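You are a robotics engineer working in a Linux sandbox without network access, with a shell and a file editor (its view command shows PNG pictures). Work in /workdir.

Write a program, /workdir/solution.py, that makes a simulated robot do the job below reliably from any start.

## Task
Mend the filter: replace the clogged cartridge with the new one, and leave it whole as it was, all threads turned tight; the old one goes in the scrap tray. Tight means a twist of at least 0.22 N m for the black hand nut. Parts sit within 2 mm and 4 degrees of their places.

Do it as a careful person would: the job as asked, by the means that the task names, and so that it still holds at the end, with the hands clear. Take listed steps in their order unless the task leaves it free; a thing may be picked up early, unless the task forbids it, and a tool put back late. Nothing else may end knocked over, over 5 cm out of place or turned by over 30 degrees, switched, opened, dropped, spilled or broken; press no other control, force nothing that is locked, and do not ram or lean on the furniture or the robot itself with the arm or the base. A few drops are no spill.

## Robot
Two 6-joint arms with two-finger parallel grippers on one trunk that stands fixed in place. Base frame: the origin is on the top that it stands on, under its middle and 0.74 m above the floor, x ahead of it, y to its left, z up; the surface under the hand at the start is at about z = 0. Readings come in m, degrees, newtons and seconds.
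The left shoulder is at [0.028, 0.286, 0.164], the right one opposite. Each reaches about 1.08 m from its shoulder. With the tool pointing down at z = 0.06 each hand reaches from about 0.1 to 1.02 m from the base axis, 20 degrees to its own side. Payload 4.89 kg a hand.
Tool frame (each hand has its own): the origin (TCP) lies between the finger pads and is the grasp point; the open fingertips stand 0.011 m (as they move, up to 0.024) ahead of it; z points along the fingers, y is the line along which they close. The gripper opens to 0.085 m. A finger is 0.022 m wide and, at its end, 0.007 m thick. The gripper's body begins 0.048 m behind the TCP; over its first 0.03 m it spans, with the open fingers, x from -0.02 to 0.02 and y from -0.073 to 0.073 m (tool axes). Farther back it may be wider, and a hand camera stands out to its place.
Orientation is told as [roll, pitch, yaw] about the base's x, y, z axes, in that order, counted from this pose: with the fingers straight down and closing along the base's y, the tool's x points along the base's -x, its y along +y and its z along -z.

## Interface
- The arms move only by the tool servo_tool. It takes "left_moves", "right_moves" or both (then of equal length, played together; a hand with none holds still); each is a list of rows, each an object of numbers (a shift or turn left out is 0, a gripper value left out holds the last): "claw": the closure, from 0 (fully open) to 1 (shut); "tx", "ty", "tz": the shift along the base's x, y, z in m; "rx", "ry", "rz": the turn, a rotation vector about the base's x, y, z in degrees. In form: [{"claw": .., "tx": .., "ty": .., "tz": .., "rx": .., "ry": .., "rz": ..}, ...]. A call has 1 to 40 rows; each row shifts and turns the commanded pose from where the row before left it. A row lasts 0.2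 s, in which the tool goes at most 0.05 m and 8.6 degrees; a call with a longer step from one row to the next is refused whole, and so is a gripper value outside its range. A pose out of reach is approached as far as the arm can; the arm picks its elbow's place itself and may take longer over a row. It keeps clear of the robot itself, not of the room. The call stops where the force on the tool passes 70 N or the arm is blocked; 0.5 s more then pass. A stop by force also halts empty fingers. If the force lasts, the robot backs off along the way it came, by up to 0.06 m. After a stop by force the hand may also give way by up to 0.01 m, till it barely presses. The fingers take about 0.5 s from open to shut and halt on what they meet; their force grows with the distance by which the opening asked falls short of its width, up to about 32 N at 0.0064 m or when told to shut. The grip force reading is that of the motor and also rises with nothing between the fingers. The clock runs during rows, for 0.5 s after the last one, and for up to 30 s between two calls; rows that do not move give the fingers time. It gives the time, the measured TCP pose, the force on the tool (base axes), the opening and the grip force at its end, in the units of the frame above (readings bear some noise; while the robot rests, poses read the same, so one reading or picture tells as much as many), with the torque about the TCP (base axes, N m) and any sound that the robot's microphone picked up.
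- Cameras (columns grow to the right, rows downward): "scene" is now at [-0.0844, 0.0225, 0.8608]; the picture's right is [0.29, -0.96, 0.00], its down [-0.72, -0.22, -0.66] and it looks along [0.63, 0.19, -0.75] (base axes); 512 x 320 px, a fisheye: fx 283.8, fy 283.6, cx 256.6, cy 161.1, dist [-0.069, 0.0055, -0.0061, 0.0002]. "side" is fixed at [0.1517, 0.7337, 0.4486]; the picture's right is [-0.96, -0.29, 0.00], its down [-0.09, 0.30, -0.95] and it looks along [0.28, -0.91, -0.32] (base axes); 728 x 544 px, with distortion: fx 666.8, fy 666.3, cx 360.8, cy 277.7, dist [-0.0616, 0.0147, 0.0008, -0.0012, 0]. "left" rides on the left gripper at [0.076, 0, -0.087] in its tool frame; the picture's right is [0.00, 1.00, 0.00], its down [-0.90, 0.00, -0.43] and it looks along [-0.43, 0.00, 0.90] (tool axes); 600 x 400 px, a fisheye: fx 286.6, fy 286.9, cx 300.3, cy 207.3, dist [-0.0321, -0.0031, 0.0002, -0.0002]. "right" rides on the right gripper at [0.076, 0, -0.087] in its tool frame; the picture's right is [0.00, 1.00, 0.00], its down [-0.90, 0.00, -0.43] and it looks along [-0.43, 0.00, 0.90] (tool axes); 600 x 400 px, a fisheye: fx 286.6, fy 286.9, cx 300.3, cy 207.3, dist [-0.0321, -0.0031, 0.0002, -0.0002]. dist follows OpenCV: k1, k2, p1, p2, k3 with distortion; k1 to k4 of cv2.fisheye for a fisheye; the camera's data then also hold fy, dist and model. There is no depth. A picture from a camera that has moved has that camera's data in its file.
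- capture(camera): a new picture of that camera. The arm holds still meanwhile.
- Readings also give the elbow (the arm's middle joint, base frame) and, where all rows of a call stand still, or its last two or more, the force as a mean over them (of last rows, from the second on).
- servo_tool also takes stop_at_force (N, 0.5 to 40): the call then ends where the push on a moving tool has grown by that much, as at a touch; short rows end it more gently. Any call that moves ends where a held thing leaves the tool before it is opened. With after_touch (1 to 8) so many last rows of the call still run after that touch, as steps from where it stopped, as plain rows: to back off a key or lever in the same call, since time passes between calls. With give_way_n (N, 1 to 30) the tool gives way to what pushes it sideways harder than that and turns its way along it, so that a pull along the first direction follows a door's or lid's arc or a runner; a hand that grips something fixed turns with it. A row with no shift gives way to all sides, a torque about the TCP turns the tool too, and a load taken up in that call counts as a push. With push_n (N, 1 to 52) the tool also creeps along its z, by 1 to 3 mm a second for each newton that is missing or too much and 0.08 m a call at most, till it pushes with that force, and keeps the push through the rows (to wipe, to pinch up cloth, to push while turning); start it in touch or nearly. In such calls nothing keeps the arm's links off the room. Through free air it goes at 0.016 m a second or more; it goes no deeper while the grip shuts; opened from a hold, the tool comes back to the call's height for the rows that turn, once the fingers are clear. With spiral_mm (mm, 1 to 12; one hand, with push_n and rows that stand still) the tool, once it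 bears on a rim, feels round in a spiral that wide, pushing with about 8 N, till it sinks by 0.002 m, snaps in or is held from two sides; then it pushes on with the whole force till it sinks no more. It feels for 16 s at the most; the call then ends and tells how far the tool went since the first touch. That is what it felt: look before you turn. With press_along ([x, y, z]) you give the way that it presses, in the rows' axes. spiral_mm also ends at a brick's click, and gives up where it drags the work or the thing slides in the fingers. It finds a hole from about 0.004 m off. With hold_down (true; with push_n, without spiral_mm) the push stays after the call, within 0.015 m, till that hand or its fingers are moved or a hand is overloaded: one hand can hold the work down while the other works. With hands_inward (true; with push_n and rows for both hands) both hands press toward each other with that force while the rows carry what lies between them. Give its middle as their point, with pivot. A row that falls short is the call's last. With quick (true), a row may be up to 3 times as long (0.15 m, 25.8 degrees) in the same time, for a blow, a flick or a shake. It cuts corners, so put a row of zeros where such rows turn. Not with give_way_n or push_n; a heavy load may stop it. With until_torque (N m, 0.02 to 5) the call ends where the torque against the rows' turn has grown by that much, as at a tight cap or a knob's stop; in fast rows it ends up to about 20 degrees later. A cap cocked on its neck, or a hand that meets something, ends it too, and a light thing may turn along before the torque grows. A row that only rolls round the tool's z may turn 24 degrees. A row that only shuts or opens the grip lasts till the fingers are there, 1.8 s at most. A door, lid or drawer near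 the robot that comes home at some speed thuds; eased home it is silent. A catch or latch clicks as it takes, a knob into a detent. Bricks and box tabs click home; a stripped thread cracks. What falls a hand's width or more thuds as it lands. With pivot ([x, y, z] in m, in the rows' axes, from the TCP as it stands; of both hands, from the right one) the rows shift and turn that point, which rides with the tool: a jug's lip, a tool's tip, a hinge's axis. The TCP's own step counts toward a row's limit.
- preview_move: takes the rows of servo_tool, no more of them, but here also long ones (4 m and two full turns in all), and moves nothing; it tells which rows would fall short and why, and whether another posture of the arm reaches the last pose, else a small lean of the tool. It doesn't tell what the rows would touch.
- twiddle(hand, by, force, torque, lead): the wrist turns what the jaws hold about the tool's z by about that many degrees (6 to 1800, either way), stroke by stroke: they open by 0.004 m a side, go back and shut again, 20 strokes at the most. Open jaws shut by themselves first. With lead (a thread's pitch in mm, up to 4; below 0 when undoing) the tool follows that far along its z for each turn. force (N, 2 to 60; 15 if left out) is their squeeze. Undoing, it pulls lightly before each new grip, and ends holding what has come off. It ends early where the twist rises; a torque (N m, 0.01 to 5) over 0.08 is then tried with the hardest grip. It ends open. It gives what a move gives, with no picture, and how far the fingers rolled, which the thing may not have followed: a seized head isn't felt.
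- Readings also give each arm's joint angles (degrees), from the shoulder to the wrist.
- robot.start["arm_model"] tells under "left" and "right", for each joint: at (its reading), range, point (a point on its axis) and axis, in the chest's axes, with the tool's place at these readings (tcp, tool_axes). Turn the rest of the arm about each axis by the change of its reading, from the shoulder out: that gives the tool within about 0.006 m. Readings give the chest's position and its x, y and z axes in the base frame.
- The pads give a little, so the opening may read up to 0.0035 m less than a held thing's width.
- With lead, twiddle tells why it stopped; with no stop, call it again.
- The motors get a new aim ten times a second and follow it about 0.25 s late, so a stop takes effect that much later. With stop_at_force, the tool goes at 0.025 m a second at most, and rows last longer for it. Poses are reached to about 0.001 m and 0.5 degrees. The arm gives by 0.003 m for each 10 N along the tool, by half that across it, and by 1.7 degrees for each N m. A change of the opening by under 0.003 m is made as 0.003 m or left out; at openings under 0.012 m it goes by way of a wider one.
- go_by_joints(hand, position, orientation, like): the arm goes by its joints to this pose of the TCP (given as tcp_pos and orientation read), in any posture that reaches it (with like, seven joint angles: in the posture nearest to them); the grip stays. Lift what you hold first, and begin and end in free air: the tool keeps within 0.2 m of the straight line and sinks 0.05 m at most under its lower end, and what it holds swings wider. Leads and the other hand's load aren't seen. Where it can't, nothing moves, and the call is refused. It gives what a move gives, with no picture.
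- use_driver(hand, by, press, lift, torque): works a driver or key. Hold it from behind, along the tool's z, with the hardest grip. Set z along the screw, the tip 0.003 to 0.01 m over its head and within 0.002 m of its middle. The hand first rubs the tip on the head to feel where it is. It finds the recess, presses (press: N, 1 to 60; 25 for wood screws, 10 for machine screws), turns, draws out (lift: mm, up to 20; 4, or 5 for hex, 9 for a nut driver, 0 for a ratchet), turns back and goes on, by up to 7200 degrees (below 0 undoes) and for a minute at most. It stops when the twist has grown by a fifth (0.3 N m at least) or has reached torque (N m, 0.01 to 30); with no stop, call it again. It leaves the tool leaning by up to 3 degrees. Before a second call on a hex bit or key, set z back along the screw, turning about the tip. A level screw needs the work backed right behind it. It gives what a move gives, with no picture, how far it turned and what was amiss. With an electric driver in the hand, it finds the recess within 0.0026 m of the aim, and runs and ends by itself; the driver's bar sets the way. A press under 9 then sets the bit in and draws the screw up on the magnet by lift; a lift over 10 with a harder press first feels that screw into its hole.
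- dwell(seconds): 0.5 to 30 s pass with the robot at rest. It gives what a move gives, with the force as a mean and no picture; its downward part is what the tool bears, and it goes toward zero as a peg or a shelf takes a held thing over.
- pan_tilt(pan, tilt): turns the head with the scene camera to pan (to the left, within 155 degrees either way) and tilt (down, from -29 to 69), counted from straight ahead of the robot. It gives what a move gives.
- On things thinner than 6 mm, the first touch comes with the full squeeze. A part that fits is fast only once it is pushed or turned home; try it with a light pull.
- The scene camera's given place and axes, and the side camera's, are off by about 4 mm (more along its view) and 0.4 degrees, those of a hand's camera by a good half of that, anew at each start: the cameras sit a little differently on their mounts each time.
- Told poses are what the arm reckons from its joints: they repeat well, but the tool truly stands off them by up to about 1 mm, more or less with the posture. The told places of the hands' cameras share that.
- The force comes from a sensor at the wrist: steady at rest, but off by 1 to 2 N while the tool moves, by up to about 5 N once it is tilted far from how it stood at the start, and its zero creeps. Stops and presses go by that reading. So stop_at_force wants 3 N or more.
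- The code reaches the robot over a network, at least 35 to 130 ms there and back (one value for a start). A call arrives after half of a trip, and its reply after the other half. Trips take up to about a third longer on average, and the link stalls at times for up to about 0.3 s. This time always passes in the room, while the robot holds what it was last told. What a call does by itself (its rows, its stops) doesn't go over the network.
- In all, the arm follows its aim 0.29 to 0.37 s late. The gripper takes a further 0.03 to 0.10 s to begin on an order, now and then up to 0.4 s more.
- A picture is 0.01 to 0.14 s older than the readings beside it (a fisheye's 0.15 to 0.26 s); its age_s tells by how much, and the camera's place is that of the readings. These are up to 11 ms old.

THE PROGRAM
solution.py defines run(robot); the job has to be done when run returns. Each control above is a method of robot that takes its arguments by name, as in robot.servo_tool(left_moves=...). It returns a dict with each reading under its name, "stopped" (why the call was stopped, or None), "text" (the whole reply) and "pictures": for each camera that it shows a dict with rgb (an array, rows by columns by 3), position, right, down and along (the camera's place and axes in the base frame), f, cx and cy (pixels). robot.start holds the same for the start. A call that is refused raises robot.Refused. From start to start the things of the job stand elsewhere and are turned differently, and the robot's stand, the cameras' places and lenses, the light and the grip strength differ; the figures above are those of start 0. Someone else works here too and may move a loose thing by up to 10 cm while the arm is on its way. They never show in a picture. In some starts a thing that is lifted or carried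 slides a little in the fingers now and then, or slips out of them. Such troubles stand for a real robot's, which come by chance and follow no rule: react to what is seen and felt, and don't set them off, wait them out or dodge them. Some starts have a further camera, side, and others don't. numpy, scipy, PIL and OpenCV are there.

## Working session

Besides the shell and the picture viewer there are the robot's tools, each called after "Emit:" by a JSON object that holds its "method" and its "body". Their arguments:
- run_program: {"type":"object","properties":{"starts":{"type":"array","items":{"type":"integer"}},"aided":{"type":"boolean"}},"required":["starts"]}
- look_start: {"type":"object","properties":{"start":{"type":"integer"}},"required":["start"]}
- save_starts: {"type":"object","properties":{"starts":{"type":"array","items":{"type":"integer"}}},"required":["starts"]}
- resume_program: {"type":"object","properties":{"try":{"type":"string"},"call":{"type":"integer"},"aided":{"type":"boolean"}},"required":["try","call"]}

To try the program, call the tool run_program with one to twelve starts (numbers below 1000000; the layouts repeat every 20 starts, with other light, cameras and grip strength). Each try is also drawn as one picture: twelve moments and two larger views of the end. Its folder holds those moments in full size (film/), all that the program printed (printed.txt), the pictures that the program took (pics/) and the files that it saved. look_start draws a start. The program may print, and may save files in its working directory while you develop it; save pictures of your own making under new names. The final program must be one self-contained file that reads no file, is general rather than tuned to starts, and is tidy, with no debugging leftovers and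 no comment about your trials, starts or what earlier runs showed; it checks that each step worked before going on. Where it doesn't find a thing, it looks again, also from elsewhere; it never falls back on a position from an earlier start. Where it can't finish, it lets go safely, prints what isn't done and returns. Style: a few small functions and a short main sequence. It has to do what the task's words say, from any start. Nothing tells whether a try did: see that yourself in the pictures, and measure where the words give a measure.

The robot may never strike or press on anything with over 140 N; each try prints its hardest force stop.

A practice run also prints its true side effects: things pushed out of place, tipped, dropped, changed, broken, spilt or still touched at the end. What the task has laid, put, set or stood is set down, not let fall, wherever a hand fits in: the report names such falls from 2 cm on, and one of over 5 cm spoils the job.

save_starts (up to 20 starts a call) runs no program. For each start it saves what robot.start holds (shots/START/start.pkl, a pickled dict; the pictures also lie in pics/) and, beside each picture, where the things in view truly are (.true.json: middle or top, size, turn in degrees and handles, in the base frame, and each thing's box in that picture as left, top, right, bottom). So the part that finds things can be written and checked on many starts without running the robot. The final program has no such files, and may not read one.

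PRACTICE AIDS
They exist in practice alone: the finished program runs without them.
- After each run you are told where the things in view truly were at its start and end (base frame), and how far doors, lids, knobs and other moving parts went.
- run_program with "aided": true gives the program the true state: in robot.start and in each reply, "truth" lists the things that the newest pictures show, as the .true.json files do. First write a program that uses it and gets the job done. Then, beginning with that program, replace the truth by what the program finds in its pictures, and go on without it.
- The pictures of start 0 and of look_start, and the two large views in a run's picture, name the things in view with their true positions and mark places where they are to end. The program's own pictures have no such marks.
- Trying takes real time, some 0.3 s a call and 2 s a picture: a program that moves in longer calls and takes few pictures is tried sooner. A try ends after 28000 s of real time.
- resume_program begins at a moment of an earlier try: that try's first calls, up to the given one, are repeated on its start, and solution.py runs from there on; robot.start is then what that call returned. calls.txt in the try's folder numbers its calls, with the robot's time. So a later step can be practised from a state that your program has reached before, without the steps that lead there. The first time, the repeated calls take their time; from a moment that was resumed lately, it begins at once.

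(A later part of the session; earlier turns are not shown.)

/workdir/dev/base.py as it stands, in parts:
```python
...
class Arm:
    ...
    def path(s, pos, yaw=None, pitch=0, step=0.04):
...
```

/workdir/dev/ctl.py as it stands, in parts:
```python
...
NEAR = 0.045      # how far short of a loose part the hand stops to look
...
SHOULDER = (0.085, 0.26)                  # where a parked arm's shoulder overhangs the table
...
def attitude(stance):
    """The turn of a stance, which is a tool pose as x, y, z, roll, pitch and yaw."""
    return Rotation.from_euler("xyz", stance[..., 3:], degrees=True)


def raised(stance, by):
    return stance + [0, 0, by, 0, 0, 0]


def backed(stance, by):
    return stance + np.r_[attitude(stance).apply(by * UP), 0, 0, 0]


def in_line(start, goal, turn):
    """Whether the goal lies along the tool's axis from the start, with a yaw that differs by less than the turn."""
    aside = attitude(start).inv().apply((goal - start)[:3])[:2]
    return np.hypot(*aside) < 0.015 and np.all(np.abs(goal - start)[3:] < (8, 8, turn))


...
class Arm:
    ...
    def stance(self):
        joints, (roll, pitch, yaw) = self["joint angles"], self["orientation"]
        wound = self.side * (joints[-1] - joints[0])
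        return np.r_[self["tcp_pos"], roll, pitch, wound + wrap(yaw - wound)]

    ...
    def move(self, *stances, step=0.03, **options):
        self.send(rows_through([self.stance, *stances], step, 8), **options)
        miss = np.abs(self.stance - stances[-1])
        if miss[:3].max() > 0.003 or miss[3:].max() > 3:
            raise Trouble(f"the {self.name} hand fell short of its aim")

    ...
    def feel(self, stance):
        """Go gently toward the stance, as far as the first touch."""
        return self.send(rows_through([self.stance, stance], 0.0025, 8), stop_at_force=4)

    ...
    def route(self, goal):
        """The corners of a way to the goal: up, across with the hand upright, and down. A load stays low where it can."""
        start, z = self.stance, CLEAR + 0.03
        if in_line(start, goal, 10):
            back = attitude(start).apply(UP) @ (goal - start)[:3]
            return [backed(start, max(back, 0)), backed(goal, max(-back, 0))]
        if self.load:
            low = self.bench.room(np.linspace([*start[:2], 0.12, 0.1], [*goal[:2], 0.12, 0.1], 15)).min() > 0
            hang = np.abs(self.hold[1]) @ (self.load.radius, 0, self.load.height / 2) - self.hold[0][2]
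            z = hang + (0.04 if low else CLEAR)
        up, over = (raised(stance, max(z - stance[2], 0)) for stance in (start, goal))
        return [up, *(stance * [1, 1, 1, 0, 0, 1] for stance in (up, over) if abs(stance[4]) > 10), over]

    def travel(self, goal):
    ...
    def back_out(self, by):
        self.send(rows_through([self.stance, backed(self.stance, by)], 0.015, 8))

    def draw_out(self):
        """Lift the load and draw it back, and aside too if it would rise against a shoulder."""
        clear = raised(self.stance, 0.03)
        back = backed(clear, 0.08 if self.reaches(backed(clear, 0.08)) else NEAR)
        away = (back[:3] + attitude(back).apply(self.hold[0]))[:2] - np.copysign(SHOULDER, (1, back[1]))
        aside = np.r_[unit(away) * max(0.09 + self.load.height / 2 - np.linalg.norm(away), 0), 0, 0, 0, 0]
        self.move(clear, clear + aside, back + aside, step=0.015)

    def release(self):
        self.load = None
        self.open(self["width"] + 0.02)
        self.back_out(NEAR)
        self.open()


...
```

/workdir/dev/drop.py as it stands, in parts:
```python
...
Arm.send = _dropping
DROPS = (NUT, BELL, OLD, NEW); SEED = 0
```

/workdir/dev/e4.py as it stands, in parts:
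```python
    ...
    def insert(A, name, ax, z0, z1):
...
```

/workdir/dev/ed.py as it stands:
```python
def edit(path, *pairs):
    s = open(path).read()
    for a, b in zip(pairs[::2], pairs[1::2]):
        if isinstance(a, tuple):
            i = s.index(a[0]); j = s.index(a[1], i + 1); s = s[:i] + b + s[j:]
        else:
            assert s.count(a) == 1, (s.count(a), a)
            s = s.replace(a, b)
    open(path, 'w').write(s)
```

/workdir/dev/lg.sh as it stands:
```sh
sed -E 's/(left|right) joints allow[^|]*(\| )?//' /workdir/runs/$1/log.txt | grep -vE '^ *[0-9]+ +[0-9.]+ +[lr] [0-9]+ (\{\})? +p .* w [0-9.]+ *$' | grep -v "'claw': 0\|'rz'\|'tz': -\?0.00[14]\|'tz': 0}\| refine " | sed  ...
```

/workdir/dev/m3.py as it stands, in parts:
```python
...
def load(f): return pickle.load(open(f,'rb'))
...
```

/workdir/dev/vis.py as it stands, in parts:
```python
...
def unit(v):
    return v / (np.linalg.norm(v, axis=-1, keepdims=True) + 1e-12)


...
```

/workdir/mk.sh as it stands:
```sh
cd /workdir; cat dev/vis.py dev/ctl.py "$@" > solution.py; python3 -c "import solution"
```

```bash
cd /workdir; sh dev/lg.sh 028_start208 | awk '/new cartridge slipped/{f=1} f' | head -90; echo; sh dev/lg.sh 028_start210 | grep -B14 -A14 "no longer under"; grep -c leant runs/028_*/log.txt
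```

```text
 209 369.0 !! Trouble('the new cartridge slipped out of the fingers') [253.6 181.6 107.7 0.1 55.0 85.3] 
 209 369.0 > recover
 213 374.7 > refit new cartridge
 213 374.7 > stand_up new cartridge
 213 374.7 > locate new cartridge
 213 374.7 > survey
 214 375.6 r 25 p [256.2 217.4 148.3] [0.0, 54.8, 85.3] F [-0.6, 0.8, -0.8] w 0.0853 right hand out of reach, approached as far as the arm can: row 1 (row 1: joint 3 at its end (1 is at the shoulder); short by 0.007 m and 0.0 degrees)
 217 377.5 r 27 p [256.0 215.6 155.6] [0.0, 54.8, 85.3] F [-0.4, 0.8, -1.2] w 0.0853 right hand out of reach, approached as far as the arm can: row 1 (row 1: joint 3 at its end (1 is at the shoulder); short by 0.017 m and 0.0 degrees)
 219 378.4 match new cartridge 0.00 [ 367.7 -207.7 48.5] ERR [ 105.7 -347.7 22.5] tilt 97
 219 378.4 match new cartridge 0.00 [ 367.5 -206.6 48.7] ERR [ 105.5 -346.6 22.7] tilt 97
 219 378.4 match new cartridge 0.42 [ 415.5 -423.5 49.5] ERR [ 153.5 -563.5 23.5] tilt 97
 219 378.4 match new cartridge 0.42 [ 414.6 -418.5 51.0] ERR [ 152.6 -558.5 25.0] tilt 97
 219 378.4 match new cartridge 0.78 [262.6 139.1 22.0] ax (81, 2) ERR [ 0.6 -0.9 -4.0] tilt 97
 219 378.4 match new cartridge 0.76 [259.2 139.9 22.5] ax (88, 2) ERR [-2.8 -0.1 -3.5] tilt 97
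 219 378.4 match new cartridge 0.18 [ 439.4 -426.3 26.4] ax (130, -1) ERR [ 177.4 -566.3 0.4] tilt 97
 219 378.4 match new cartridge 0.21 [ 411.8 -439.2 23.8] ax (90, 0) ERR [ 149.8 -579.2 -2.2] tilt 97
 219 378.4 match new cartridge 0.32 [ 399.5 -356.7 41.2] ax (99, 21) ERR [ 137.5 -496.7 15.2] tilt 97
 219 378.4 match new cartridge 0.27 [ 394.0 -326.4 40.4] ax (98, 19) ERR [ 132.0 -466.4 14.4] tilt 97
 219 378.4 match new cartridge 0.52 [263.9 150.0 36.4] ax (-113, 15) ERR [ 1.9 10.0 10.4] tilt 97
 219 378.4 match new cartridge 0.36 [ 418.2 -428.1 41.8] ax (-82, 25) ERR [ 156.2 -568.1 15.8] tilt 97
 219 378.4 search new cartridge 3 10.5s
 220 390.2 r 29 p [255.4 214.1 166.4] [-0.1, 54.3, 85.3] F [-0.1, 0.5, -1.0] w 0.0853 right hand out of reach, approached as far as the arm can: row 1 (row 1: joint 3 at its end (1 is at the shoulder); short by 0.011 m and 0.0 degrees)
 222 391.1 match new cartridge 0.96 [261.2 138.9 23.2] ax (84, 6) ERR [-0.8 -1.1 -2.8] tilt 97
 223 391.1 preview: (row 1: joint 3 at its end (1 is at the shoulder); short by 0.022 m an
   ... 9 previews
 231 391.1 > change_arms
 232 393.2 r 36 p [255.3 212.6 173.5] [-0.1, 54.2, 85.3] F [0.0, 0.9, -1.1] w 0.0853 right hand out of reach, approached as far as the arm can: row 1 (row 1: joint 3 at its end (1 is at the shoulder); short by 0.008 m and 0.0 degrees)
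 232 393.2 !! Trouble('the right hand fell short of its aim') [255.3 212.6 173.5 -0.1 54.2 85.3] 
 232 393.2 > recover
 234 395.0 r 3 p [255.2 212.5 174.3] [-0.1, 54.2, 85.3] F [0.0, 1.5, -1.1] w 0.0853 right hand out of reach, approached as far as the arm can: row 1 (row 1: joint 3 at its end (1 is at the shoulder); short by 0.014 m and 0.0 degrees)
 235 395.9 > refit new cartridge
 235 395.9 > stand_up new cartridge
 235 395.9 > locate new cartridge
 236 396.7 r 28 p [254.7 210.5 184.9] [-0.2, 53.8, 85.2] F [-0.6, 1.4, -1.1] w 0.0853 right hand out of reach, approached as far as the arm can: row 1 (row 1: joint 3 at its end (1 is at the shoulder); short by 0.013 m and 0.0 degrees)
 238 397.6 match new cartridge 0.96 [261.4 139.1 23.8] ax (84, 7) ERR [-0.6 -0.9 -2.2] tilt 97
 239 397.6 preview: (row 1: joint 3 at its end (1 is at the shoulder); short by 0.007 m an
   ... 9 previews
 247 397.6 > change_arms
 248 399.8 r 35 p [254.4 209.0 191.0] [-0.2, 53.7, 85.2] F [0.0, 1.5, -1.8] w 0.0853 right hand out of reach, approached as far as the arm can: row 1 (row 1: joint 3 at its end (1 is at the shoulder); short by 0.007 m and 0.0 degrees)
 248 399.8 !! Trouble('the right hand fell short of its aim') [254.4 209.0 191.0 -0.2 53.7 85.2] 
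 248 399.8 > recover
 250 401.5 r 3 p [254.5 209.1 192.2] [-0.2, 53.7, 85.2] F [0.1, 1.3, -1.4] w 0.0853 right hand out of reach, approached as far as the arm can: row 1 (row 1: joint 3 at its end (1 is at the shoulder); short by 0.014 m and 0.0 degrees)
 251 402.4 > refit new cartridge
 251 402.4 > stand_up new cartridge
 251 402.4 > locate new cartridge
 254 409.6 match new cartridge 0.97 [261.9 139.9 22.9] ax (84, 7) ERR [-0.1 -0.1 -3.1] tilt 97
 255 409.6 > take_up new cartridge
 258 423.3 r 27 saf6 p [268.1 193.2 62.8] [-0.3, 55.2, 83.5] F [-0.2, 1.5, -0.8] w 0.058 
 260 424.2 match new cartridge 0.74 [260.9 139.5 24.1] ax (84, 7) ERR [-1.1 -0.5 -1.9] tilt 97
 262 428.6 r 9 saf6 p [263.2 157.5 39.5] [-0.3, 54.8, 83.5] F [0.0, 1.3, -0.6] w 0.058 
 264 429.5 match new cartridge 0.82 [261.4 139.7 24.9] ax (84, 7) ERR [-0.6 -0.3 -1.1] tilt 97
 265 431.5 r 1 {'claw': 1} p [263.2 157.7 39.5] [-0.2, 54.8, 83.5] F [0.1, 1.2, -0.5] w 0.0405 
 266 431.5 preview: (row 11: joint 3 at its end (1 is at the shoulder); short by 0.001 m a
 267 434.1 > set_down new cartridge
 268 434.1 preview: (row 2: joint 3 at its end (1 is at the shoulder); short by 0.025 m an
   ... 46 previews
 323 448.0 r 4 saf6 p [248.0 79.2 96.9] [-0.1, -27.6, 0.2] F [1.2, 0.7, -0.4] w 0.0405 
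 325 448.9 hold new cartridge [0.84, 0.84, 0.3, 0.47, 0.02, 0.86, 0.87, 0.62, 0.45, 0.19] [ 1.5 -0.0 -23.1] [26.7 -0.0] -> [ 1.2 -0.2 -22.9] [26.7 0.0] | [259.7 79.1 77.4] ax [0.2 0.1] ERR [ 0.7 0.1 -0.6] tilt 180
 327 453.4 r 14 saf4 p [247.9 81.0 66.4] [0.4, -28.1, 0.0] F [1.0, 0.7, 1.3] w 0.0405 TOUCH
 330 457.1 > locate new cartridge
 333 461.7 match new cartridge 0.85 [259.2 80.8 44.1] ERR [ 0.2 -1.2 -2.9] tilt 180
 334 461.7 > take_up new cartridge
 337 468.9 r 15 saf6 p [259.6 80.8 127.4] [-0.2, 0.0, -0.2] F [0.4, 0.2, 0.8] w 0.0584 
 339 469.8 match new cartridge 0.90 [258.9 81.0 45.6] ERR [-0.1 -1.0 -1.4] tilt 180
 341 474.4 r 10 saf6 p [258.4 80.8 80.7] [0.3, -0.1, -0.2] F [0.7, 0.2, 0.7] w 0.0584 
 343 475.3 match new cartridge 0.88 [259.6 80.8 45.7] ERR [ 0.6 -1.2 -1.3] tilt 180
 344 477.2 r 1 {'claw': 1} p [258.3 80.6 80.9] [0.0, 0.0, -0.2] F [0.6, -0.1, 0.8] w 0.0405 
 344 477.2 > put_on new cartridge
 344 477.2 > over_filter
 347 481.8 match label 1.00 [410.4 25.5 10.0] ax (147, 0) ERR [ -0.6 0.5 -66.0] tilt 0
 349 482.9 hold new cartridge [0.8, 0.82, 0.26, 0.71, 0.08, 0.78, 0.8, 0.5, 0.5, 0.38] [ 1.1 -0.0 -35.1] [0.1 0.0] -> [ 1.5 -0.4 -35.5] [ 0.1 -0.0] | [412.2 24.5 218.6] ax [ 0.0 -0.0] ERR [ 0.2 -0.5 -2.4] tilt 180
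 352 494.0 r 40 saf4 p [409.6 26.5 150.5] [0.0, -0.1, -32.9] F [0.6, 0.3, -0.1] w 0.0405 
 353 498.2 r 17 saf4 p [410.1 26.5 112.7] [0.0, -0.1, -32.9] F [1.1, 0.2, 0.8] w 0.0405 TOUCH
 356 501.6 > probe new cartridge
 356 501.6 > touch new cartridge
 359 507.8 r 13 saf4 p [409.8 25.5 149.8] [0.0, -0.1, -32.9] F [0.5, 0.4, 1.6] w 0.0252 TOUCH
 361 510.2 > refit bell
 361 510.2 > stand_up bell
 361 510.2 > locate bell
 364 517.4 match bell 0.88 [ 199.1 -120.6 50.4]
 365 517.4 > take_up bell
 368 524.2 r 14 saf6 p [ 199.1 -119.4 129.0] [0.0, 0.2, 150.0] F [0.6, 0.1, 0.3] w 0.0743 
 370 525.1 match bell 0.76 [ 199.0 -120.3 51.2]
 372 529.5 r 9 saf6 p [ 198.9 -120.7 84.5] [0.0, 0.1, 150.0] F [0.9, 0.3, 0.3] w 0.0743 
 374 530.4 match bell 0.67 [ 199.2 -120.3 51.4]
 375 532.4 r 1 {'claw': 1} p [ 198.8 -120.7 84.8] [0.0, 0.2, 150.0] F [0.3, 0.3, 0.5] w 0.058 
 375 532.4 > put_on bell
 375 532.4 > over_filter
 378 540.3 match label 0.99 [410.5 25.2 10.0] ax (147, 0)
 380 541.4 hold bell [0.67, 0.54, 0.43, 0.43, 0.25, 0.72, 0.45, 0.59, 0.36, 0.48] [ 0.0 -0.0 -33.2] [-0.2 0.0] -> [ -0.8 -0.5 -33.3] [-0.2 0.0] | [409.9 26.3 223.1] ax [-0.3 0.2]

 304 524.7 match label 0.99 [395.6 56.5 10.0] ax (-151, 0) ERR [ -0.4 0.5 -66.0] tilt 0
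 306 525.8 hold new cartridge [0.82, 0.83, 0.73, 0.26, 0.09, 0.82, 0.81, 0.46, 0.59, 0.31] [ 0.5 -0.0 -34.9] [0.0 0.0] -> [ -0.4 1.1 -35.2] [-0.0 -0.0] | [394.1 56.7 219.2] ax [0.0 0.1] ERR [ 0.1 1.7 -1.8] tilt 180
 309 536.7 r 40 saf4 p [396.7 55.7 150.7] [-0.1, 0.1, 29.1] F [-0.3, 0.1, -0.2] w 0.0404 
 310 540.8 r 18 saf4 p [397.1 55.9 112.8] [0.1, -0.2, 29.1] F [0.1, 0.6, 1.0] w 0.0404 TOUCH
 313 544.3 > probe new cartridge
 313 544.3 > touch new cartridge
 316 550.2 r 12 saf4 p [395.9 56.4 150.0] [-0.1, 0.0, 29.1] F [-0.2, -0.1, 2.6] w 0.0256 TOUCH
 318 552.5 > refit bell
 318 552.5 > stand_up bell
 318 552.5 > locate bell
 321 556.0 match bell 0.86 [239.1 100.1 49.4] ERR [ 0.1 0.1 -1.6] tilt 0
 322 556.0 > take_up bell
 325 562.6 r 14 saf6 p [239.7 100.2 129.1] [0.1, -0.3, 0.2] F [0.2, 0.1, 0.4] w 0.074 
 327 563.5 match bell 0.24 [240.9 86.8 51.1] ERR [58.9 14.8 0.1] tilt 0
 327 563.5 !! Trouble('the bell is no longer under the hand') [239.6 100.2 129.0 0.1 -0.4 0.2] 
 327 563.5 > recover
 330 566.9 > refit bell
 330 566.9 > stand_up bell
 330 566.9 > locate bell
 330 566.9 > survey
 336 575.0 match bell 0.86 [181.8 74.1 51.4] ERR [-0.2 2.1 0.4] tilt 0
 336 575.0 match bell 0.41 [ 362.9 -209.3 55.2] ERR [ 180.9 -281.3 4.2] tilt 0
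 336 575.0 match bell 0.42 [374.8 16.8 56.6] ERR [192.8 -55.2 5.6] tilt 0
 336 575.0 match bell 0.31 [437.7 43.3 55.9] ERR [255.7 -28.7 4.9] tilt 0
 336 575.0 match bell 0.64 [181.9 74.3 49.5] ax (0, -90) ERR [-0.1 2.3 -1.5] tilt 0
 336 575.0 match bell 0.47 [184.3 101.8 53.0] ax (0, -90) ERR [ 2.3 29.8 2.0] tilt 0
 336 575.0 match bell 0.41 [ 363.1 -209.7 53.1] ax (0, -90) ERR [ 181.1 -281.7 2.1] tilt 0
 336 575.0 match bell 0.55 [180.6 59.2 59.6] ax (0, -90) ERR [ -1.4 -12.8 8.6] tilt 0
 336 575.0 match bell 0.50 [ 379.4 -181.8 32.5] ax (90, -2) ERR [ 197.4 -253.8 -18.5] tilt 0
runs/028_start200/log.txt:0
runs/028_start201/log.txt:0
runs/028_start204/log.txt:0
runs/028_start208/log.txt:0
runs/028_start210/log.txt:0
runs/028_start214/log.txt:0
```

View /workdir/runs/028_start208/film.png

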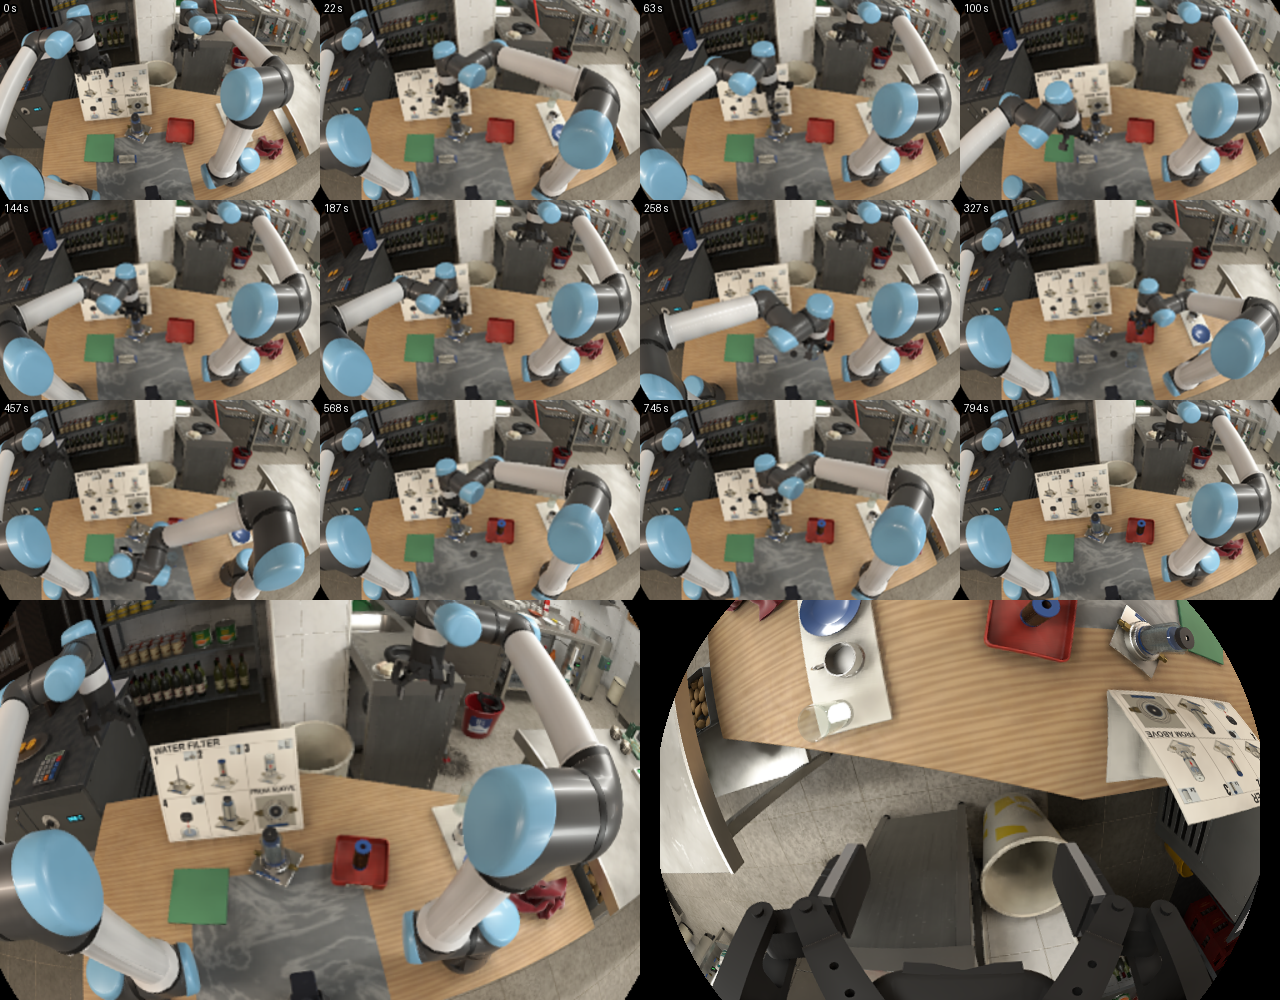

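```bash
cd /workdir && python3 - <<'E'
import sys; sys.path.insert(0,'dev')
from ed import edit
edit('dev/ctl.py',
 ("    def draw_out(self):", "    def release(self):"),
'''    def draw_out(self):
        """Lift the load and draw it back, but first aside if it would rise against a shoulder."""
        clear = raised(self.stance, 0.03)
        centre = backed(clear, NEAR)[:3] + attitude(clear).apply(self.hold[0])
        away = centre[:2] - np.copysign(SHOULDER, (1, centre[1]))
        overlap = 0.09 + self.load.height / 2 - np.linalg.norm(away)
        self.move(clear, step=0.015)
        if overlap > 0:
            self.feel(clear + np.r_[overlap * unit(away), 0, 0, 0, 0])
        self.back_out(NEAR)

''',
'''        return [up, *(stance * [1, 1, 1, 0, 0, 1] for stance in (up, over) if abs(stance[4]) > 10), over]
''', '''        return [upright(up), upright(over), over] if abs(over[4]) > 10 else [upright(up), over]
''',
'''def in_line(''', '''def upright(stance):
    return stance * [1, 1, 1, 0, 0, 1]


def in_line(''')
E
sed -i 's/SEED = 0/SEED = 5/' dev/drop.py; sh mk.sh dev/hooks.py dev/drop.py; cat dev/x_plan.py
```

```text
# ---- planning practice with a make-believe part ----
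def _episodes(robot):
    global sight
    m = Mender(robot); m.persist(m.prepare)
    rng = np.random.default_rng(int(abs(robot.start['left_tcp_pos'][0]) * 1e4) + int(robot.start['pictures']['left']['f'] * 100))
    out = open('x.txt', 'w'); V = {}
    Arm.look = lambda self, rows=None: None
    Arm.check_hold = lambda self: None
    Arm.grip = lambda self, part: self.open(2 * part.radius)
    sight = lambda views, part, pose, least=0: V['pose']
    Mender.guesses = lambda self, part: iter([V['pose']])
    release, drag, land = Arm.release, Mender.drag, Arm.land
    def _release(self):
        if self.load:
            R = attitude(self.stance); c, a = self['tcp_pos'] + R.apply(self.hold[0]), R.apply(self.hold[1]); p = self.load
            V['pose'] = (np.r_[c[:2] + rng.normal(0, .003, 2), p.radius], unit(a * [1, 1, 0])) if abs(a[2]) < .9 else (np.r_[c[:2], p.height / 2], UP * np.sign(a[2]))
            V['ev'].append(f"{self.name[0]}:set{(V['pose'][0][:2] * 1000).round().astype(int)}{'UD'[int(a[2] < 0)] if abs(a[2]) > .9 else 'L%d' % bearing(a)}")
        elif V.get('drag') is not None and self.stance[2] < .14:
            V['pose'] = (V['pose'][0] + V['shift'], V['pose'][1]); V['ev'].append(f"{self.name[0]}:drag{(V['pose'][0][:2] * 1000).round().astype(int)}")
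        release(self)
    def _drag(self, part, pose):
        V['drag'] = 1
        try: drag(self, part, pose)
        finally: V['drag'] = None
    move = Arm.move
    def _move(self, *s, **k):
        if k.get('stop_at_force') == 15: V['shift'] = (s[0] - self.stance)[:3] * [1, 1, 0]
        move(self, *s, **k)
    recover = Mender.recover
    def _recover(self): V['ev'].append('!'); recover(self)
    Arm.release, Mender.drag, Arm.move, Mender.recover = _release, _drag, _move, _recover
    Arm.feel = lambda self, stance: self.send(rows_through([self.stance, raised(stance, .01)], 0.005, 8), stop_at_force=4)
    for ep in range(EPISODES):
        part = BELL if rng.random() < .6 else OLD if rng.random() < .6 else NUT
        while True:
            u = rng.random()
            axis = UP if u < .12 else -UP if u < (.7 if part is NUT else .17) else level_axes(360, 1)[rng.integers(360)]
            c = np.r_[rng.uniform((.03, -.36), (.5, .36)), part.radius if abs(axis[2]) < .5 else part.height / 2]
            pts = c + np.outer(np.linspace(-.4, .4, 5), axis * [1, 1, 0]) * part.height
            hard = not (.2 < c[0] < .42 and abs(c[1]) < .2)
            if m.bench.room(np.c_[lifted(pts, 0.004), 0 * pts[:, 0]]).min() > 0.003 and m.bench.room(np.c_[lifted(pts, part.radius), 0 * pts[:, 0]]).min() > .8 * part.radius and (c[0] < .2 or rng.random() < .4) and (abs(c[1]) < .25 or rng.random() < .4): break
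        V.update(pose=(c, axis), ev=[]); m.mishaps.clear(); t = _S['clock']; n = _S['n']
        _log('#### episode', ep, part.name, c * 1000, axis)
        ok = m.persist(lambda: m.stand_up(part))
        print(ep, n, 'OK ' if ok else 'BAD', part.name[:4], (c[:2] * 1000).round().astype(int), 'UD'[int(axis[2] < 0)] if abs(axis[2]) > .9 else 'L%d' % bearing(axis), '%ds' % (_S['clock'] - t), *V['ev'], file=out, flush=True)
        m.arm.load = None; m.poses.pop(part, None); m.mounted.update((NUT, BELL, OLD))
        with suppress(Trouble): m.arm.open()
        if not ok or rng.random() < .3:
            for _ in range(3):
                with suppress(Trouble): m.change_arms(); break
class _Keep(set):
    def discard(self, x): pass
_bi = Bench.__init__
def _binit(self): _bi(self); self.mounted = _Keep(self.mounted)
Bench.__init__ = _binit
EPISODES = 18
_run = _episodes
```

Emit:
{"method": "run_program", "body": {"starts": [141,143,145,148,150,152,154,156,157,159], "aided": true}}

```text
start 141: the program ran to its end; ended at 933 s after 512 calls; force stops 0; side effects: none; picture: runs/029_start141/film.png
truly, at the start (base frame, m): water filter head middle [0.356, -0.036, 0.076], turned -138.0 degrees; new cartridge middle [0.271, 0.211, 0.057], turned -55.0 degrees; clear filter bell middle [0.356, -0.036, 0.083], turned -138.0 degrees; black hand nut middle [0.356, -0.036, 0.144], turned -138.0 degrees; clogged cartridge middle [0.356, -0.036, 0.079], turned -138.0 degrees; scrap tray top [0.312, -0.25, 0.003], turned -110.0 degrees; water filter leaflet middle [0.568, 0.058, 0.133], turned -91.0 degrees; tall coffee glass middle [0.435, -0.62, 0.066], turned -90.0 degrees; small green board middle [0.313, 0.219, 0.005], turned -89.0 degrees
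truly, at the end (base frame, m): water filter head middle [0.357, -0.035, 0.076], turned -138.0 degrees; new cartridge middle [0.356, -0.034, 0.079], turned -58.0 degrees; clear filter bell middle [0.357, -0.034, 0.083], turned -57.0 degrees; black hand nut middle [0.357, -0.035, 0.145], turned 0.0 degrees; clogged cartridge middle [0.313, -0.25, 0.051], turned -152.0 degrees; scrap tray top [0.312, -0.25, 0.003], turned -110.0 degrees
DROP clogged cartridge
Setback: the clogged cartridge slipped out of the fingers.
DROP new cartridge
Setback: the new cartridge slipped out of the fingers.
DROP bell
Setback: the bell slipped out of the fingers.
DROP nut
Setback: the nut slipped out of the fingers.
The nut took a twist of 0.30 N m.
The filter is mended.

start 143: the program ran to its end; ended at 638 s after 367 calls; force stops 0; side effects: filter old was dropped, not set down; picture: runs/029_start143/film.png
truly, at the start (base frame, m): water filter head middle [0.264, 0.037, 0.076], turned -87.0 degrees; new cartridge middle [0.32, 0.246, 0.057], turned -22.0 degrees; clear filter bell middle [0.264, 0.037, 0.083], turned -87.0 degrees; black hand nut middle [0.264, 0.037, 0.144], turned -87.0 degrees; clogged cartridge middle [0.264, 0.037, 0.079], turned -87.0 degrees; scrap tray top [0.323, -0.19, 0.003], turned -84.0 degrees; water filter leaflet middle [0.552, 0.1, 0.133], turned -93.0 degrees; scrap tray middle [0.323, -0.19, 0.015], turned -84.0 degrees
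truly, at the end (base frame, m): water filter head middle [0.264, 0.037, 0.076], turned -87.0 degrees; new cartridge middle [0.32, 0.246, 0.057], turned -22.0 degrees; clear filter bell middle [0.159, -0.14, 0.051], turned -90.0 degrees; black hand nut middle [0.195, -0.056, 0.011], turned -101.0 degrees; clogged cartridge middle [0.272, 0.01, 0.087], turned -87.0 degrees; scrap tray top [0.323, -0.19, 0.003], turned -84.0 degrees; water filter leaflet middle [0.552, 0.1, 0.133], turned -93.0 degrees; tall coffee glass middle [0.435, -0.57, 0.066], turned -90.0 degrees
DROP nut
Setback: the nut slipped out of the fingers.
DROP clogged cartridge
Setback: the clogged cartridge slipped out of the fingers.
Setback: the clogged cartridge is nowhere to be seen.
Setback: the right hand fell short of its aim.
Setback: the right hand fell short of its aim.
Setback: the right hand fell short of its aim.
Setback: the right hand fell short of its aim.
Setback: the right hand fell short of its aim.
Setback: the right hand fell short of its aim.
Setback: the right hand fell short of its aim.
Setback: the right hand fell short of its aim.
Not done: put the clogged cartridge in the scrap tray; fit the new cartridge; put the bell back; screw the nut on; turn the nut tight; make sure that the clogged cartridge is still in the tray.

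start 145: the program ran to its end; ended at 1444 s after 759 calls; force stops 0; side effects: none; picture: runs/029_start145/film.png
truly, at the start (base frame, m): water filter head middle [0.332, 0.096, 0.076], turned -83.0 degrees; new cartridge middle [0.141, 0.197, 0.021], turned -12.0 degrees; clear filter bell middle [0.332, 0.096, 0.083], turned -83.0 degrees; black hand nut middle [0.332, 0.096, 0.144], turned -83.0 degrees; clogged cartridge middle [0.332, 0.096, 0.079], turned -83.0 degrees; scrap tray top [0.345, -0.083, 0.003], turned -95.0 degrees; water filter leaflet middle [0.608, 0.137, 0.133], turned -92.0 degrees; scrap tray middle [0.345, -0.083, 0.015], turned -95.0 degrees
truly, at the end (base frame, m): water filter head middle [0.332, 0.096, 0.076], turned -83.0 degrees; new cartridge middle [0.332, 0.096, 0.079], turned -11.0 degrees; clear filter bell middle [0.332, 0.095, 0.083], turned 98.0 degrees; black hand nut middle [0.332, 0.096, 0.145], turned -110.0 degrees; clogged cartridge middle [0.343, -0.084, 0.051], turned -91.0 degrees; scrap tray top [0.343, -0.083, 0.003], turned -94.0 degrees; tall coffee glass middle [0.485, -0.52, 0.066], turned -90.0 degrees; water filter leaflet middle [0.608, 0.137, 0.133], turned -92.0 degrees; glass holder middle [0.39, -0.497, 0.035], turned -90.0 degrees
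DROP nut
Setback: the nut slipped out of the fingers.
Setback: the nut is no longer under the hand.
Setback: the nut is no longer under the hand.
Setback: the fingers missed the nut.
Setback: the nut is out of reach.
DROP bell
Setback: the bell slipped out of the fingers.
DROP clogged cartridge
Setback: the clogged cartridge slipped out of the fingers.
DROP new cartridge
Setback: the new cartridge slipped out of the fingers.
The nut took a twist of 0.31 N m.
The filter is mended.

start 148: the program ran to its end; ended at 1232 s after 650 calls; force stops 0; side effects: none; picture: runs/029_start148/film.png
truly, at the start (base frame, m): water filter head middle [0.411, 0.025, 0.076], turned -123.0 degrees; new cartridge middle [0.248, 0.099, 0.021], turned -4.0 degrees; clear filter bell middle [0.411, 0.025, 0.083], turned -123.0 degrees; black hand nut middle [0.411, 0.025, 0.144], turned -123.0 degrees; clogged cartridge middle [0.411, 0.025, 0.079], turned -123.0 degrees; scrap tray top [0.37, -0.205, 0.003], turned -107.0 degrees; water filter leaflet middle [0.618, 0.138, 0.133], turned -92.0 degrees; scrap tray middle [0.37, -0.205, 0.015], turned -107.0 degrees; small green board middle [0.337, 0.252, 0.005], turned -96.0 degrees
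truly, at the end (base frame, m): water filter head middle [0.411, 0.025, 0.076], turned -123.0 degrees; new cartridge middle [0.411, 0.026, 0.079], turned 130.0 degrees; clear filter bell middle [0.411, 0.026, 0.083], turned 114.0 degrees; black hand nut middle [0.411, 0.025, 0.145], turned 25.0 degrees; clogged cartridge middle [0.37, -0.204, 0.051], turned 173.0 degrees; scrap tray top [0.37, -0.205, 0.003], turned -107.0 degrees; water filter leaflet middle [0.618, 0.138, 0.133], turned -92.0 degrees; tall coffee glass middle [0.485, -0.57, 0.066], turned -90.0 degrees
DROP clogged cartridge
Setback: the clogged cartridge slipped out of the fingers.
DROP new cartridge
Setback: the new cartridge slipped out of the fingers.
DROP bell
Setback: the bell slipped out of the fingers.
DROP nut
Setback: the nut slipped out of the fingers.
Setback: the nut has not yet shown that it is tight.
The nut took a twist of 0.32 N m.
The filter is mended.

start 150: the program ran to its end; ended at 1028 s after 522 calls; force stops 0; side effects: none; picture: runs/029_start150/film.png
truly, at the start (base frame, m): water filter head middle [0.395, 0.056, 0.076], turned -62.0 degrees; new cartridge middle [0.205, 0.255, 0.02], turned -91.0 degrees; clear filter bell middle [0.395, 0.056, 0.083], turned -62.0 degrees; black hand nut middle [0.395, 0.056, 0.144], turned -62.0 degrees; clogged cartridge middle [0.395, 0.056, 0.079], turned -62.0 degrees; scrap tray top [0.349, -0.196, 0.003], turned -102.0 degrees; scrap tray middle [0.349, -0.196, 0.015], turned -102.0 degrees; water filter leaflet middle [0.6, 0.156, 0.133], turned -88.0 degrees; small green board middle [0.365, 0.266, 0.005], turned -90.0 degrees
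truly, at the end (base frame, m): water filter head middle [0.395, 0.056, 0.076], turned -62.0 degrees; new cartridge middle [0.395, 0.055, 0.079], turned 73.0 degrees; clear filter bell middle [0.395, 0.055, 0.083], turned -158.0 degrees; black hand nut middle [0.395, 0.056, 0.145], turned -161.0 degrees; clogged cartridge middle [0.35, -0.199, 0.051], turned 75.0 degrees; scrap tray top [0.348, -0.2, 0.003], turned -103.0 degrees; water filter leaflet middle [0.607, 0.178, 0.133], turned -89.0 degrees; tall coffee glass middle [0.485, -0.57, 0.066], turned -90.0 degrees
DROP clogged cartridge
Setback: the clogged cartridge slipped out of the fingers.
DROP new cartridge
Setback: the new cartridge slipped out of the fingers.
DROP bell
Setback: the bell slipped out of the fingers.
The nut took a twist of 0.32 N m.
The filter is mended.

start 152: the program ran to its end; ended at 1299 s after 734 calls; force stops 0; side effects: filter old was dropped, not set down; picture: runs/029_start152/film.png
truly, at the start (base frame, m): water filter head middle [0.35, -0.048, 0.076], turned -111.0 degrees; new cartridge middle [0.241, 0.215, 0.057], turned -167.0 degrees; clear filter bell middle [0.35, -0.048, 0.083], turned -111.0 degrees; black hand nut middle [0.35, -0.048, 0.144], turned -111.0 degrees; clogged cartridge middle [0.35, -0.048, 0.079], turned -111.0 degrees; scrap tray top [0.317, -0.247, 0.003], turned -82.0 degrees; water filter leaflet middle [0.553, 0.056, 0.133], turned -86.0 degrees; small green board middle [0.319, 0.228, 0.005], turned -104.0 degrees; scrap tray middle [0.317, -0.247, 0.015], turned -82.0 degrees
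truly, at the end (base frame, m): water filter head middle [0.349, -0.048, 0.076], turned -112.0 degrees; new cartridge middle [0.349, -0.047, 0.079], turned 54.0 degrees; clear filter bell middle [0.348, -0.048, 0.083], turned 152.0 degrees; black hand nut middle [0.349, -0.048, 0.145], turned 147.0 degrees; clogged cartridge middle [0.319, -0.247, 0.051], turned -77.0 degrees; scrap tray top [0.317, -0.247, 0.003], turned -82.0 degrees
DROP nut
Setback: the nut slipped out of the fingers.
Setback: the nut slipped out of the fingers.
Setback: the nut slipped out of the fingers.
DROP clogged cartridge
Setback: the clogged cartridge slipped out of the fingers.
DROP new cartridge
Setback: the new cartridge slipped out of the fingers.
DROP bell
Setback: the bell slipped out of the fingers.
The nut took a twist of 0.30 N m.
The filter is mended.

start 154: the program ran to its end; ended at 982 s after 498 calls; force stops 0; side effects: none; picture: runs/029_start154/film.png
truly, at the start (base frame, m): water filter head middle [0.339, -0.053, 0.076], turned -67.0 degrees; new cartridge middle [0.284, 0.135, 0.057], turned -38.0 degrees; clear filter bell middle [0.339, -0.053, 0.083], turned -67.0 degrees; black hand nut middle [0.339, -0.053, 0.144], turned -67.0 degrees; clogged cartridge middle [0.339, -0.053, 0.079], turned -67.0 degrees; scrap tray top [0.338, -0.28, 0.003], turned -76.0 degrees; water filter leaflet middle [0.606, -0.032, 0.133], turned -91.0 degrees; tall coffee glass middle [0.485, -0.67, 0.066], turned -90.0 degrees; small green board middle [0.354, 0.156, 0.005], turned -89.0 degrees; glass holder middle [0.39, -0.647, 0.035], turned -90.0 degrees; scrap tray middle [0.338, -0.28, 0.015], turned -76.0 degrees; white serving board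 middle [0.365, -0.65, 0.005], turned -90.0 degrees
truly, at the end (base frame, m): water filter head middle [0.339, -0.053, 0.076], turned -67.0 degrees; new cartridge middle [0.339, -0.053, 0.079], turned -51.0 degrees; clear filter bell middle [0.338, -0.053, 0.083], turned 145.0 degrees; black hand nut middle [0.339, -0.053, 0.145], turned -13.0 degrees; clogged cartridge middle [0.34, -0.281, 0.051], turned 11.0 degrees; scrap tray top [0.338, -0.28, 0.003], turned -76.0 degrees
DROP bell
Setback: the bell slipped out of the fingers.
DROP clogged cartridge
Setback: the clogged cartridge slipped out of the fingers.
DROP new cartridge
Setback: the new cartridge slipped out of the fingers.
DROP nut
Setback: the nut slipped out of the fingers.
The nut took a twist of 0.34 N m.
The filter is mended.

start 156: the program ran to its end; ended at 1231 s after 659 calls; force stops 0; side effects: none; picture: runs/029_start156/film.png
truly, at the start (base frame, m): water filter head middle [0.334, 0.105, 0.076], turned -59.0 degrees; new cartridge middle [0.329, 0.267, 0.057], turned 68.0 degrees; clear filter bell middle [0.334, 0.105, 0.083], turned -59.0 degrees; black hand nut middle [0.334, 0.105, 0.144], turned -59.0 degrees; clogged cartridge middle [0.334, 0.105, 0.079], turned -59.0 degrees; scrap tray top [0.333, -0.152, 0.003], turned -102.0 degrees; water filter leaflet middle [0.555, 0.097, 0.133], turned -93.0 degrees; scrap tray middle [0.333, -0.152, 0.015], turned -102.0 degrees; small green board middle [0.29, 0.293, 0.005], turned -90.0 degrees
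truly, at the end (base frame, m): 
DROP clogged cartridge
Setback: the clogged cartridge slipped out of the fingers.
DROP new cartridge
Setback: the new cartridge slipped out of the fingers.
Setback: the bell is no longer under the hand.
DROP bell
Setback: the bell slipped out of the fingers.
DROP nut
Setback: the nut slipped out of the fingers.
The nut took a twist of 0.32 N m.
The filter is mended.

start 157: the program ran to its end; ended at 1305 s after 694 calls; force stops 0; side effects: none; picture: runs/029_start157/film.png
truly, at the start (base frame, m): water filter head middle [0.287, 0.049, 0.076], turned -64.0 degrees; new cartridge middle [0.386, 0.204, 0.057], turned -155.0 degrees; clear filter bell middle [0.287, 0.049, 0.083], turned -64.0 degrees; black hand nut middle [0.287, 0.049, 0.144], turned -64.0 degrees; clogged cartridge middle [0.287, 0.049, 0.079], turned -64.0 degrees; scrap tray top [0.343, -0.174, 0.003], turned -62.0 degrees; water filter leaflet middle [0.616, 0.132, 0.133], turned -93.0 degrees; scrap tray middle [0.343, -0.174, 0.015], turned -62.0 degrees; small green board middle [0.335, 0.243, 0.005], turned -96.0 degrees
truly, at the end (base frame, m): water filter head middle [0.287, 0.048, 0.076], turned -64.0 degrees; new cartridge middle [0.286, 0.048, 0.079], turned 101.0 degrees; clear filter bell middle [0.287, 0.049, 0.083], turned 83.0 degrees; black hand nut middle [0.287, 0.048, 0.145], turned 112.0 degrees; clogged cartridge middle [0.345, -0.175, 0.051], turned 167.0 degrees; scrap tray top [0.344, -0.175, 0.003], turned -62.0 degrees; water filter leaflet middle [0.616, 0.132, 0.133], turned -93.0 degrees; tall coffee glass middle [0.485, -0.57, 0.066], turned -90.0 degrees
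DROP bell
Setback: the bell slipped out of the fingers.
DROP clogged cartridge
Setback: the clogged cartridge slipped out of the fingers.
DROP new cartridge
Setback: the new cartridge slipped out of the fingers.
DROP nut
Setback: the nut slipped out of the fingers.
Setback: the nut has not yet shown that it is tight.
Setback: the nut has not yet shown that it is tight.
The nut took a twist of 0.32 N m.
The filter is mended.

start 159: the program ran to its end; ended at 1081 s after 557 calls; force stops 0; side effects: none; picture: runs/029_start159/film.png
truly, at the start (base frame, m): water filter head middle [0.239, 0.051, 0.076], turned -109.0 degrees; new cartridge middle [0.397, 0.263, 0.057], turned -119.0 degrees; clear filter bell middle [0.239, 0.051, 0.083], turned -109.0 degrees; black hand nut middle [0.239, 0.051, 0.144], turned -109.0 degrees; clogged cartridge middle [0.239, 0.051, 0.079], turned -109.0 degrees; scrap tray top [0.369, -0.19, 0.003], turned -83.0 degrees; water filter leaflet middle [0.61, 0.182, 0.133], turned -90.0 degrees; small green board middle [0.385, 0.274, 0.005], turned -92.0 degrees; scrap tray middle [0.369, -0.19, 0.015], turned -83.0 degrees
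truly, at the end (base frame, m): 
DROP clogged cartridge
Setback: the clogged cartridge slipped out of the fingers.
DROP new cartridge
Setback: the new cartridge slipped out of the fingers.
DROP bell
Setback: the bell slipped out of the fingers.
DROP nut
Setback: the nut slipped out of the fingers.
The nut took a twist of 0.32 N m.
The filter is mended.
```

```bash
cd /workdir && sh dev/lg.sh 029_start143 | awk '/DROP clogged/{f=1} f' | grep -v "match clogged cartridge 0.[0-3]" | head -70; grep -c leant runs/029_*/log.txt; grep -n "leaflet\|leant" runs/029_start150/log.txt | cut -c1-240
```

```text
 186 349.1 DROP clogged cartridge [270.9 9.4 280.6]
 187 350.1 !! Trouble('the clogged cartridge slipped out of the fingers') [270.9 9.4 280.6 -0.1 0.2 3.2] 
 187 350.1 > recover
 191 355.6 > scrap clogged cartridge
 191 355.6 > find_tray
 195 359.7 patch 1.1252093023255814 (323.7049560546875, -186.75408935546875) [0.323, -0.19, 0.015]
 195 359.7 > stand_up clogged cartridge
 195 359.7 > locate clogged cartridge
 195 359.7 > survey
 201 367.9 search clogged cartridge 0 7.2s
 201 367.9 > survey
 207 383.1 search clogged cartridge 0 5.3s
 207 383.1 > survey
 213 396.8 search clogged cartridge 0 7.0s
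 213 396.8 > survey
 219 413.0 search clogged cartridge 0 7.0s
 219 413.0 !! Trouble('the clogged cartridge is nowhere to be seen') [ 339.6 -259.1 380.9 0.2 0.0 -0.0] 
 219 413.0 > recover
 222 423.5 > scrap clogged cartridge
 222 423.5 > find_tray
 226 427.0 patch 1.1259534883720932 (323.8852844238281, -186.73770141601562) [0.323, -0.19, 0.015]
 226 427.0 > take_off clogged cartridge
 226 427.0 > over_filter
 229 431.5 match label 1.00 [263.6 39.2 10.0] ax (-177, 0) ERR [ -0.4 2.2 -66.0] tilt 0
 229 431.5 > probe clogged cartridge
 229 431.5 > touch clogged cartridge
 231 435.1 r 5 saf6 p [262.4 38.5 174.0] [0.3, -0.2, 3.2] F [0.5, -0.3, 0.2] w 0.0852 
 233 438.8 r 12 saf4 p [263.6 38.1 157.7] [0.3, -0.2, 3.2] F [0.4, -1.0, 0.3] w 0.0252 TOUCH
 237 445.7 r 13 saf6 p [263.1 38.6 144.2] [-0.5, 0.0, 3.2] F [0.3, -0.6, 1.2] w 0.0852 TOUCH
 237 445.7 !! Trouble('the right hand fell short of its aim') [263.1 38.6 144.2 -0.5 0.0 3.2] 
 237 445.7 > recover
 240 449.1 > scrap clogged cartridge
 240 449.1 > find_tray
 244 453.4 patch 1.1274418604651162 (323.50494384765625, -187.04946899414062) [0.323, -0.19, 0.015]
 244 453.4 > take_off clogged cartridge
 244 453.4 > over_filter
 247 457.8 match label 1.00 [263.5 39.3 10.0] ax (-177, 0) ERR [ -0.5 2.3 -66.0] tilt 0
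 247 457.8 > probe clogged cartridge
 247 457.8 > touch clogged cartridge
 249 461.4 r 5 saf6 p [262.7 38.3 174.5] [-0.2, 0.4, 3.2] F [0.5, -0.6, 0.0] w 0.0852 
 251 465.1 r 12 saf4 p [262.7 38.1 157.6] [-0.1, 0.0, 3.2] F [0.7, -0.6, 1.0] w 0.0255 TOUCH
 255 471.9 r 13 saf6 p [262.6 38.3 144.4] [-0.3, -0.1, 3.2] F [0.8, -0.3, 1.4] w 0.0852 TOUCH
 255 471.9 !! Trouble('the right hand fell short of its aim') [262.6 38.3 144.4 -0.3 -0.1 3.2] 
 255 471.9 > recover
 258 475.3 > scrap clogged cartridge
 258 475.3 > find_tray
 262 479.6 patch 1.1252093023255814 (323.68316650390625, -186.83169555664062) [0.323, -0.19, 0.015]
 262 479.6 > take_off clogged cartridge
 262 479.6 > over_filter
 265 484.1 match label 1.00 [263.6 39.3 10.0] ax (-177, 0) ERR [ -0.4 2.3 -66.0] tilt 0
 265 484.1 > probe clogged cartridge
 265 484.1 > touch clogged cartridge
 267 487.7 r 5 saf6 p [263.0 38.2 174.2] [-0.3, -0.1, 3.1] F [1.0, -0.4, 0.1] w 0.0852 
 269 491.4 r 12 saf4 p [263.0 38.3 157.6] [-0.3, -0.1, 3.1] F [0.7, -0.2, 1.3] w 0.0255 TOUCH
 273 498.2 r 13 saf6 p [262.7 38.4 144.7] [0.0, 0.1, 3.1] F [1.2, -0.5, 1.3] w 0.0852 TOUCH
 273 498.2 !! Trouble('the right hand fell short of its aim') [262.7 38.4 144.7 0.0 0.1 3.1] 
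 273 498.2 > recover
 276 501.4 > scrap clogged cartridge
 276 501.4 > find_tray
 280 505.7 patch 1.1252093023255814 (323.7049560546875, -186.75408935546875) [0.323, -0.19, 0.015]
 280 505.7 > take_off clogged cartridge
 280 505.7 > over_filter
 283 510.1 match label 1.00 [263.8 39.2 10.0] ax (-177, 0) ERR [ -0.2 2.2 -66.0] tilt 0
 283 510.1 > probe clogged cartridge
 283 510.1 > touch clogged cartridge
 285 513.8 r 5 saf6 p [263.6 38.8 174.5] [0.2, 0.0, 2.8] F [0.7, -0.7, 0.3] w 0.0849 
 287 517.5 r 13 saf4 p [263.5 38.8 157.7] [0.1, 0.0, 2.8] F [0.8, -0.3, 1.2] w 0.0255 TOUCH
 291 524.4 r 13 saf6 p [262.9 37.6 144.3] [-0.4, 0.2, 2.7] F [0.3, -0.9, 1.9] w 0.0852 TOUCH
 291 524.4 !! Trouble('the right hand fell short of its aim') [262.9 37.6 144.3 -0.4 0.2 2.7] 
 291 524.4 > recover
runs/029_start141/log.txt:0
runs/029_start143/log.txt:0
runs/029_start145/log.txt:0
runs/029_start148/log.txt:0
runs/029_start150/log.txt:0
runs/029_start152/log.txt:0
runs/029_start154/log.txt:0
runs/029_start156/log.txt:0
runs/029_start157/log.txt:0
runs/029_start159/log.txt:0
6:   9   17.1      leaflet 0   [0.6, 0.156, 0.133]
45:  61   99.9     leaflet 0   None
203: 171  322.4    leaflet 3513 [504.0 -52.0] [616.0 476.0] [0.6, 0.156, 0.133]
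```

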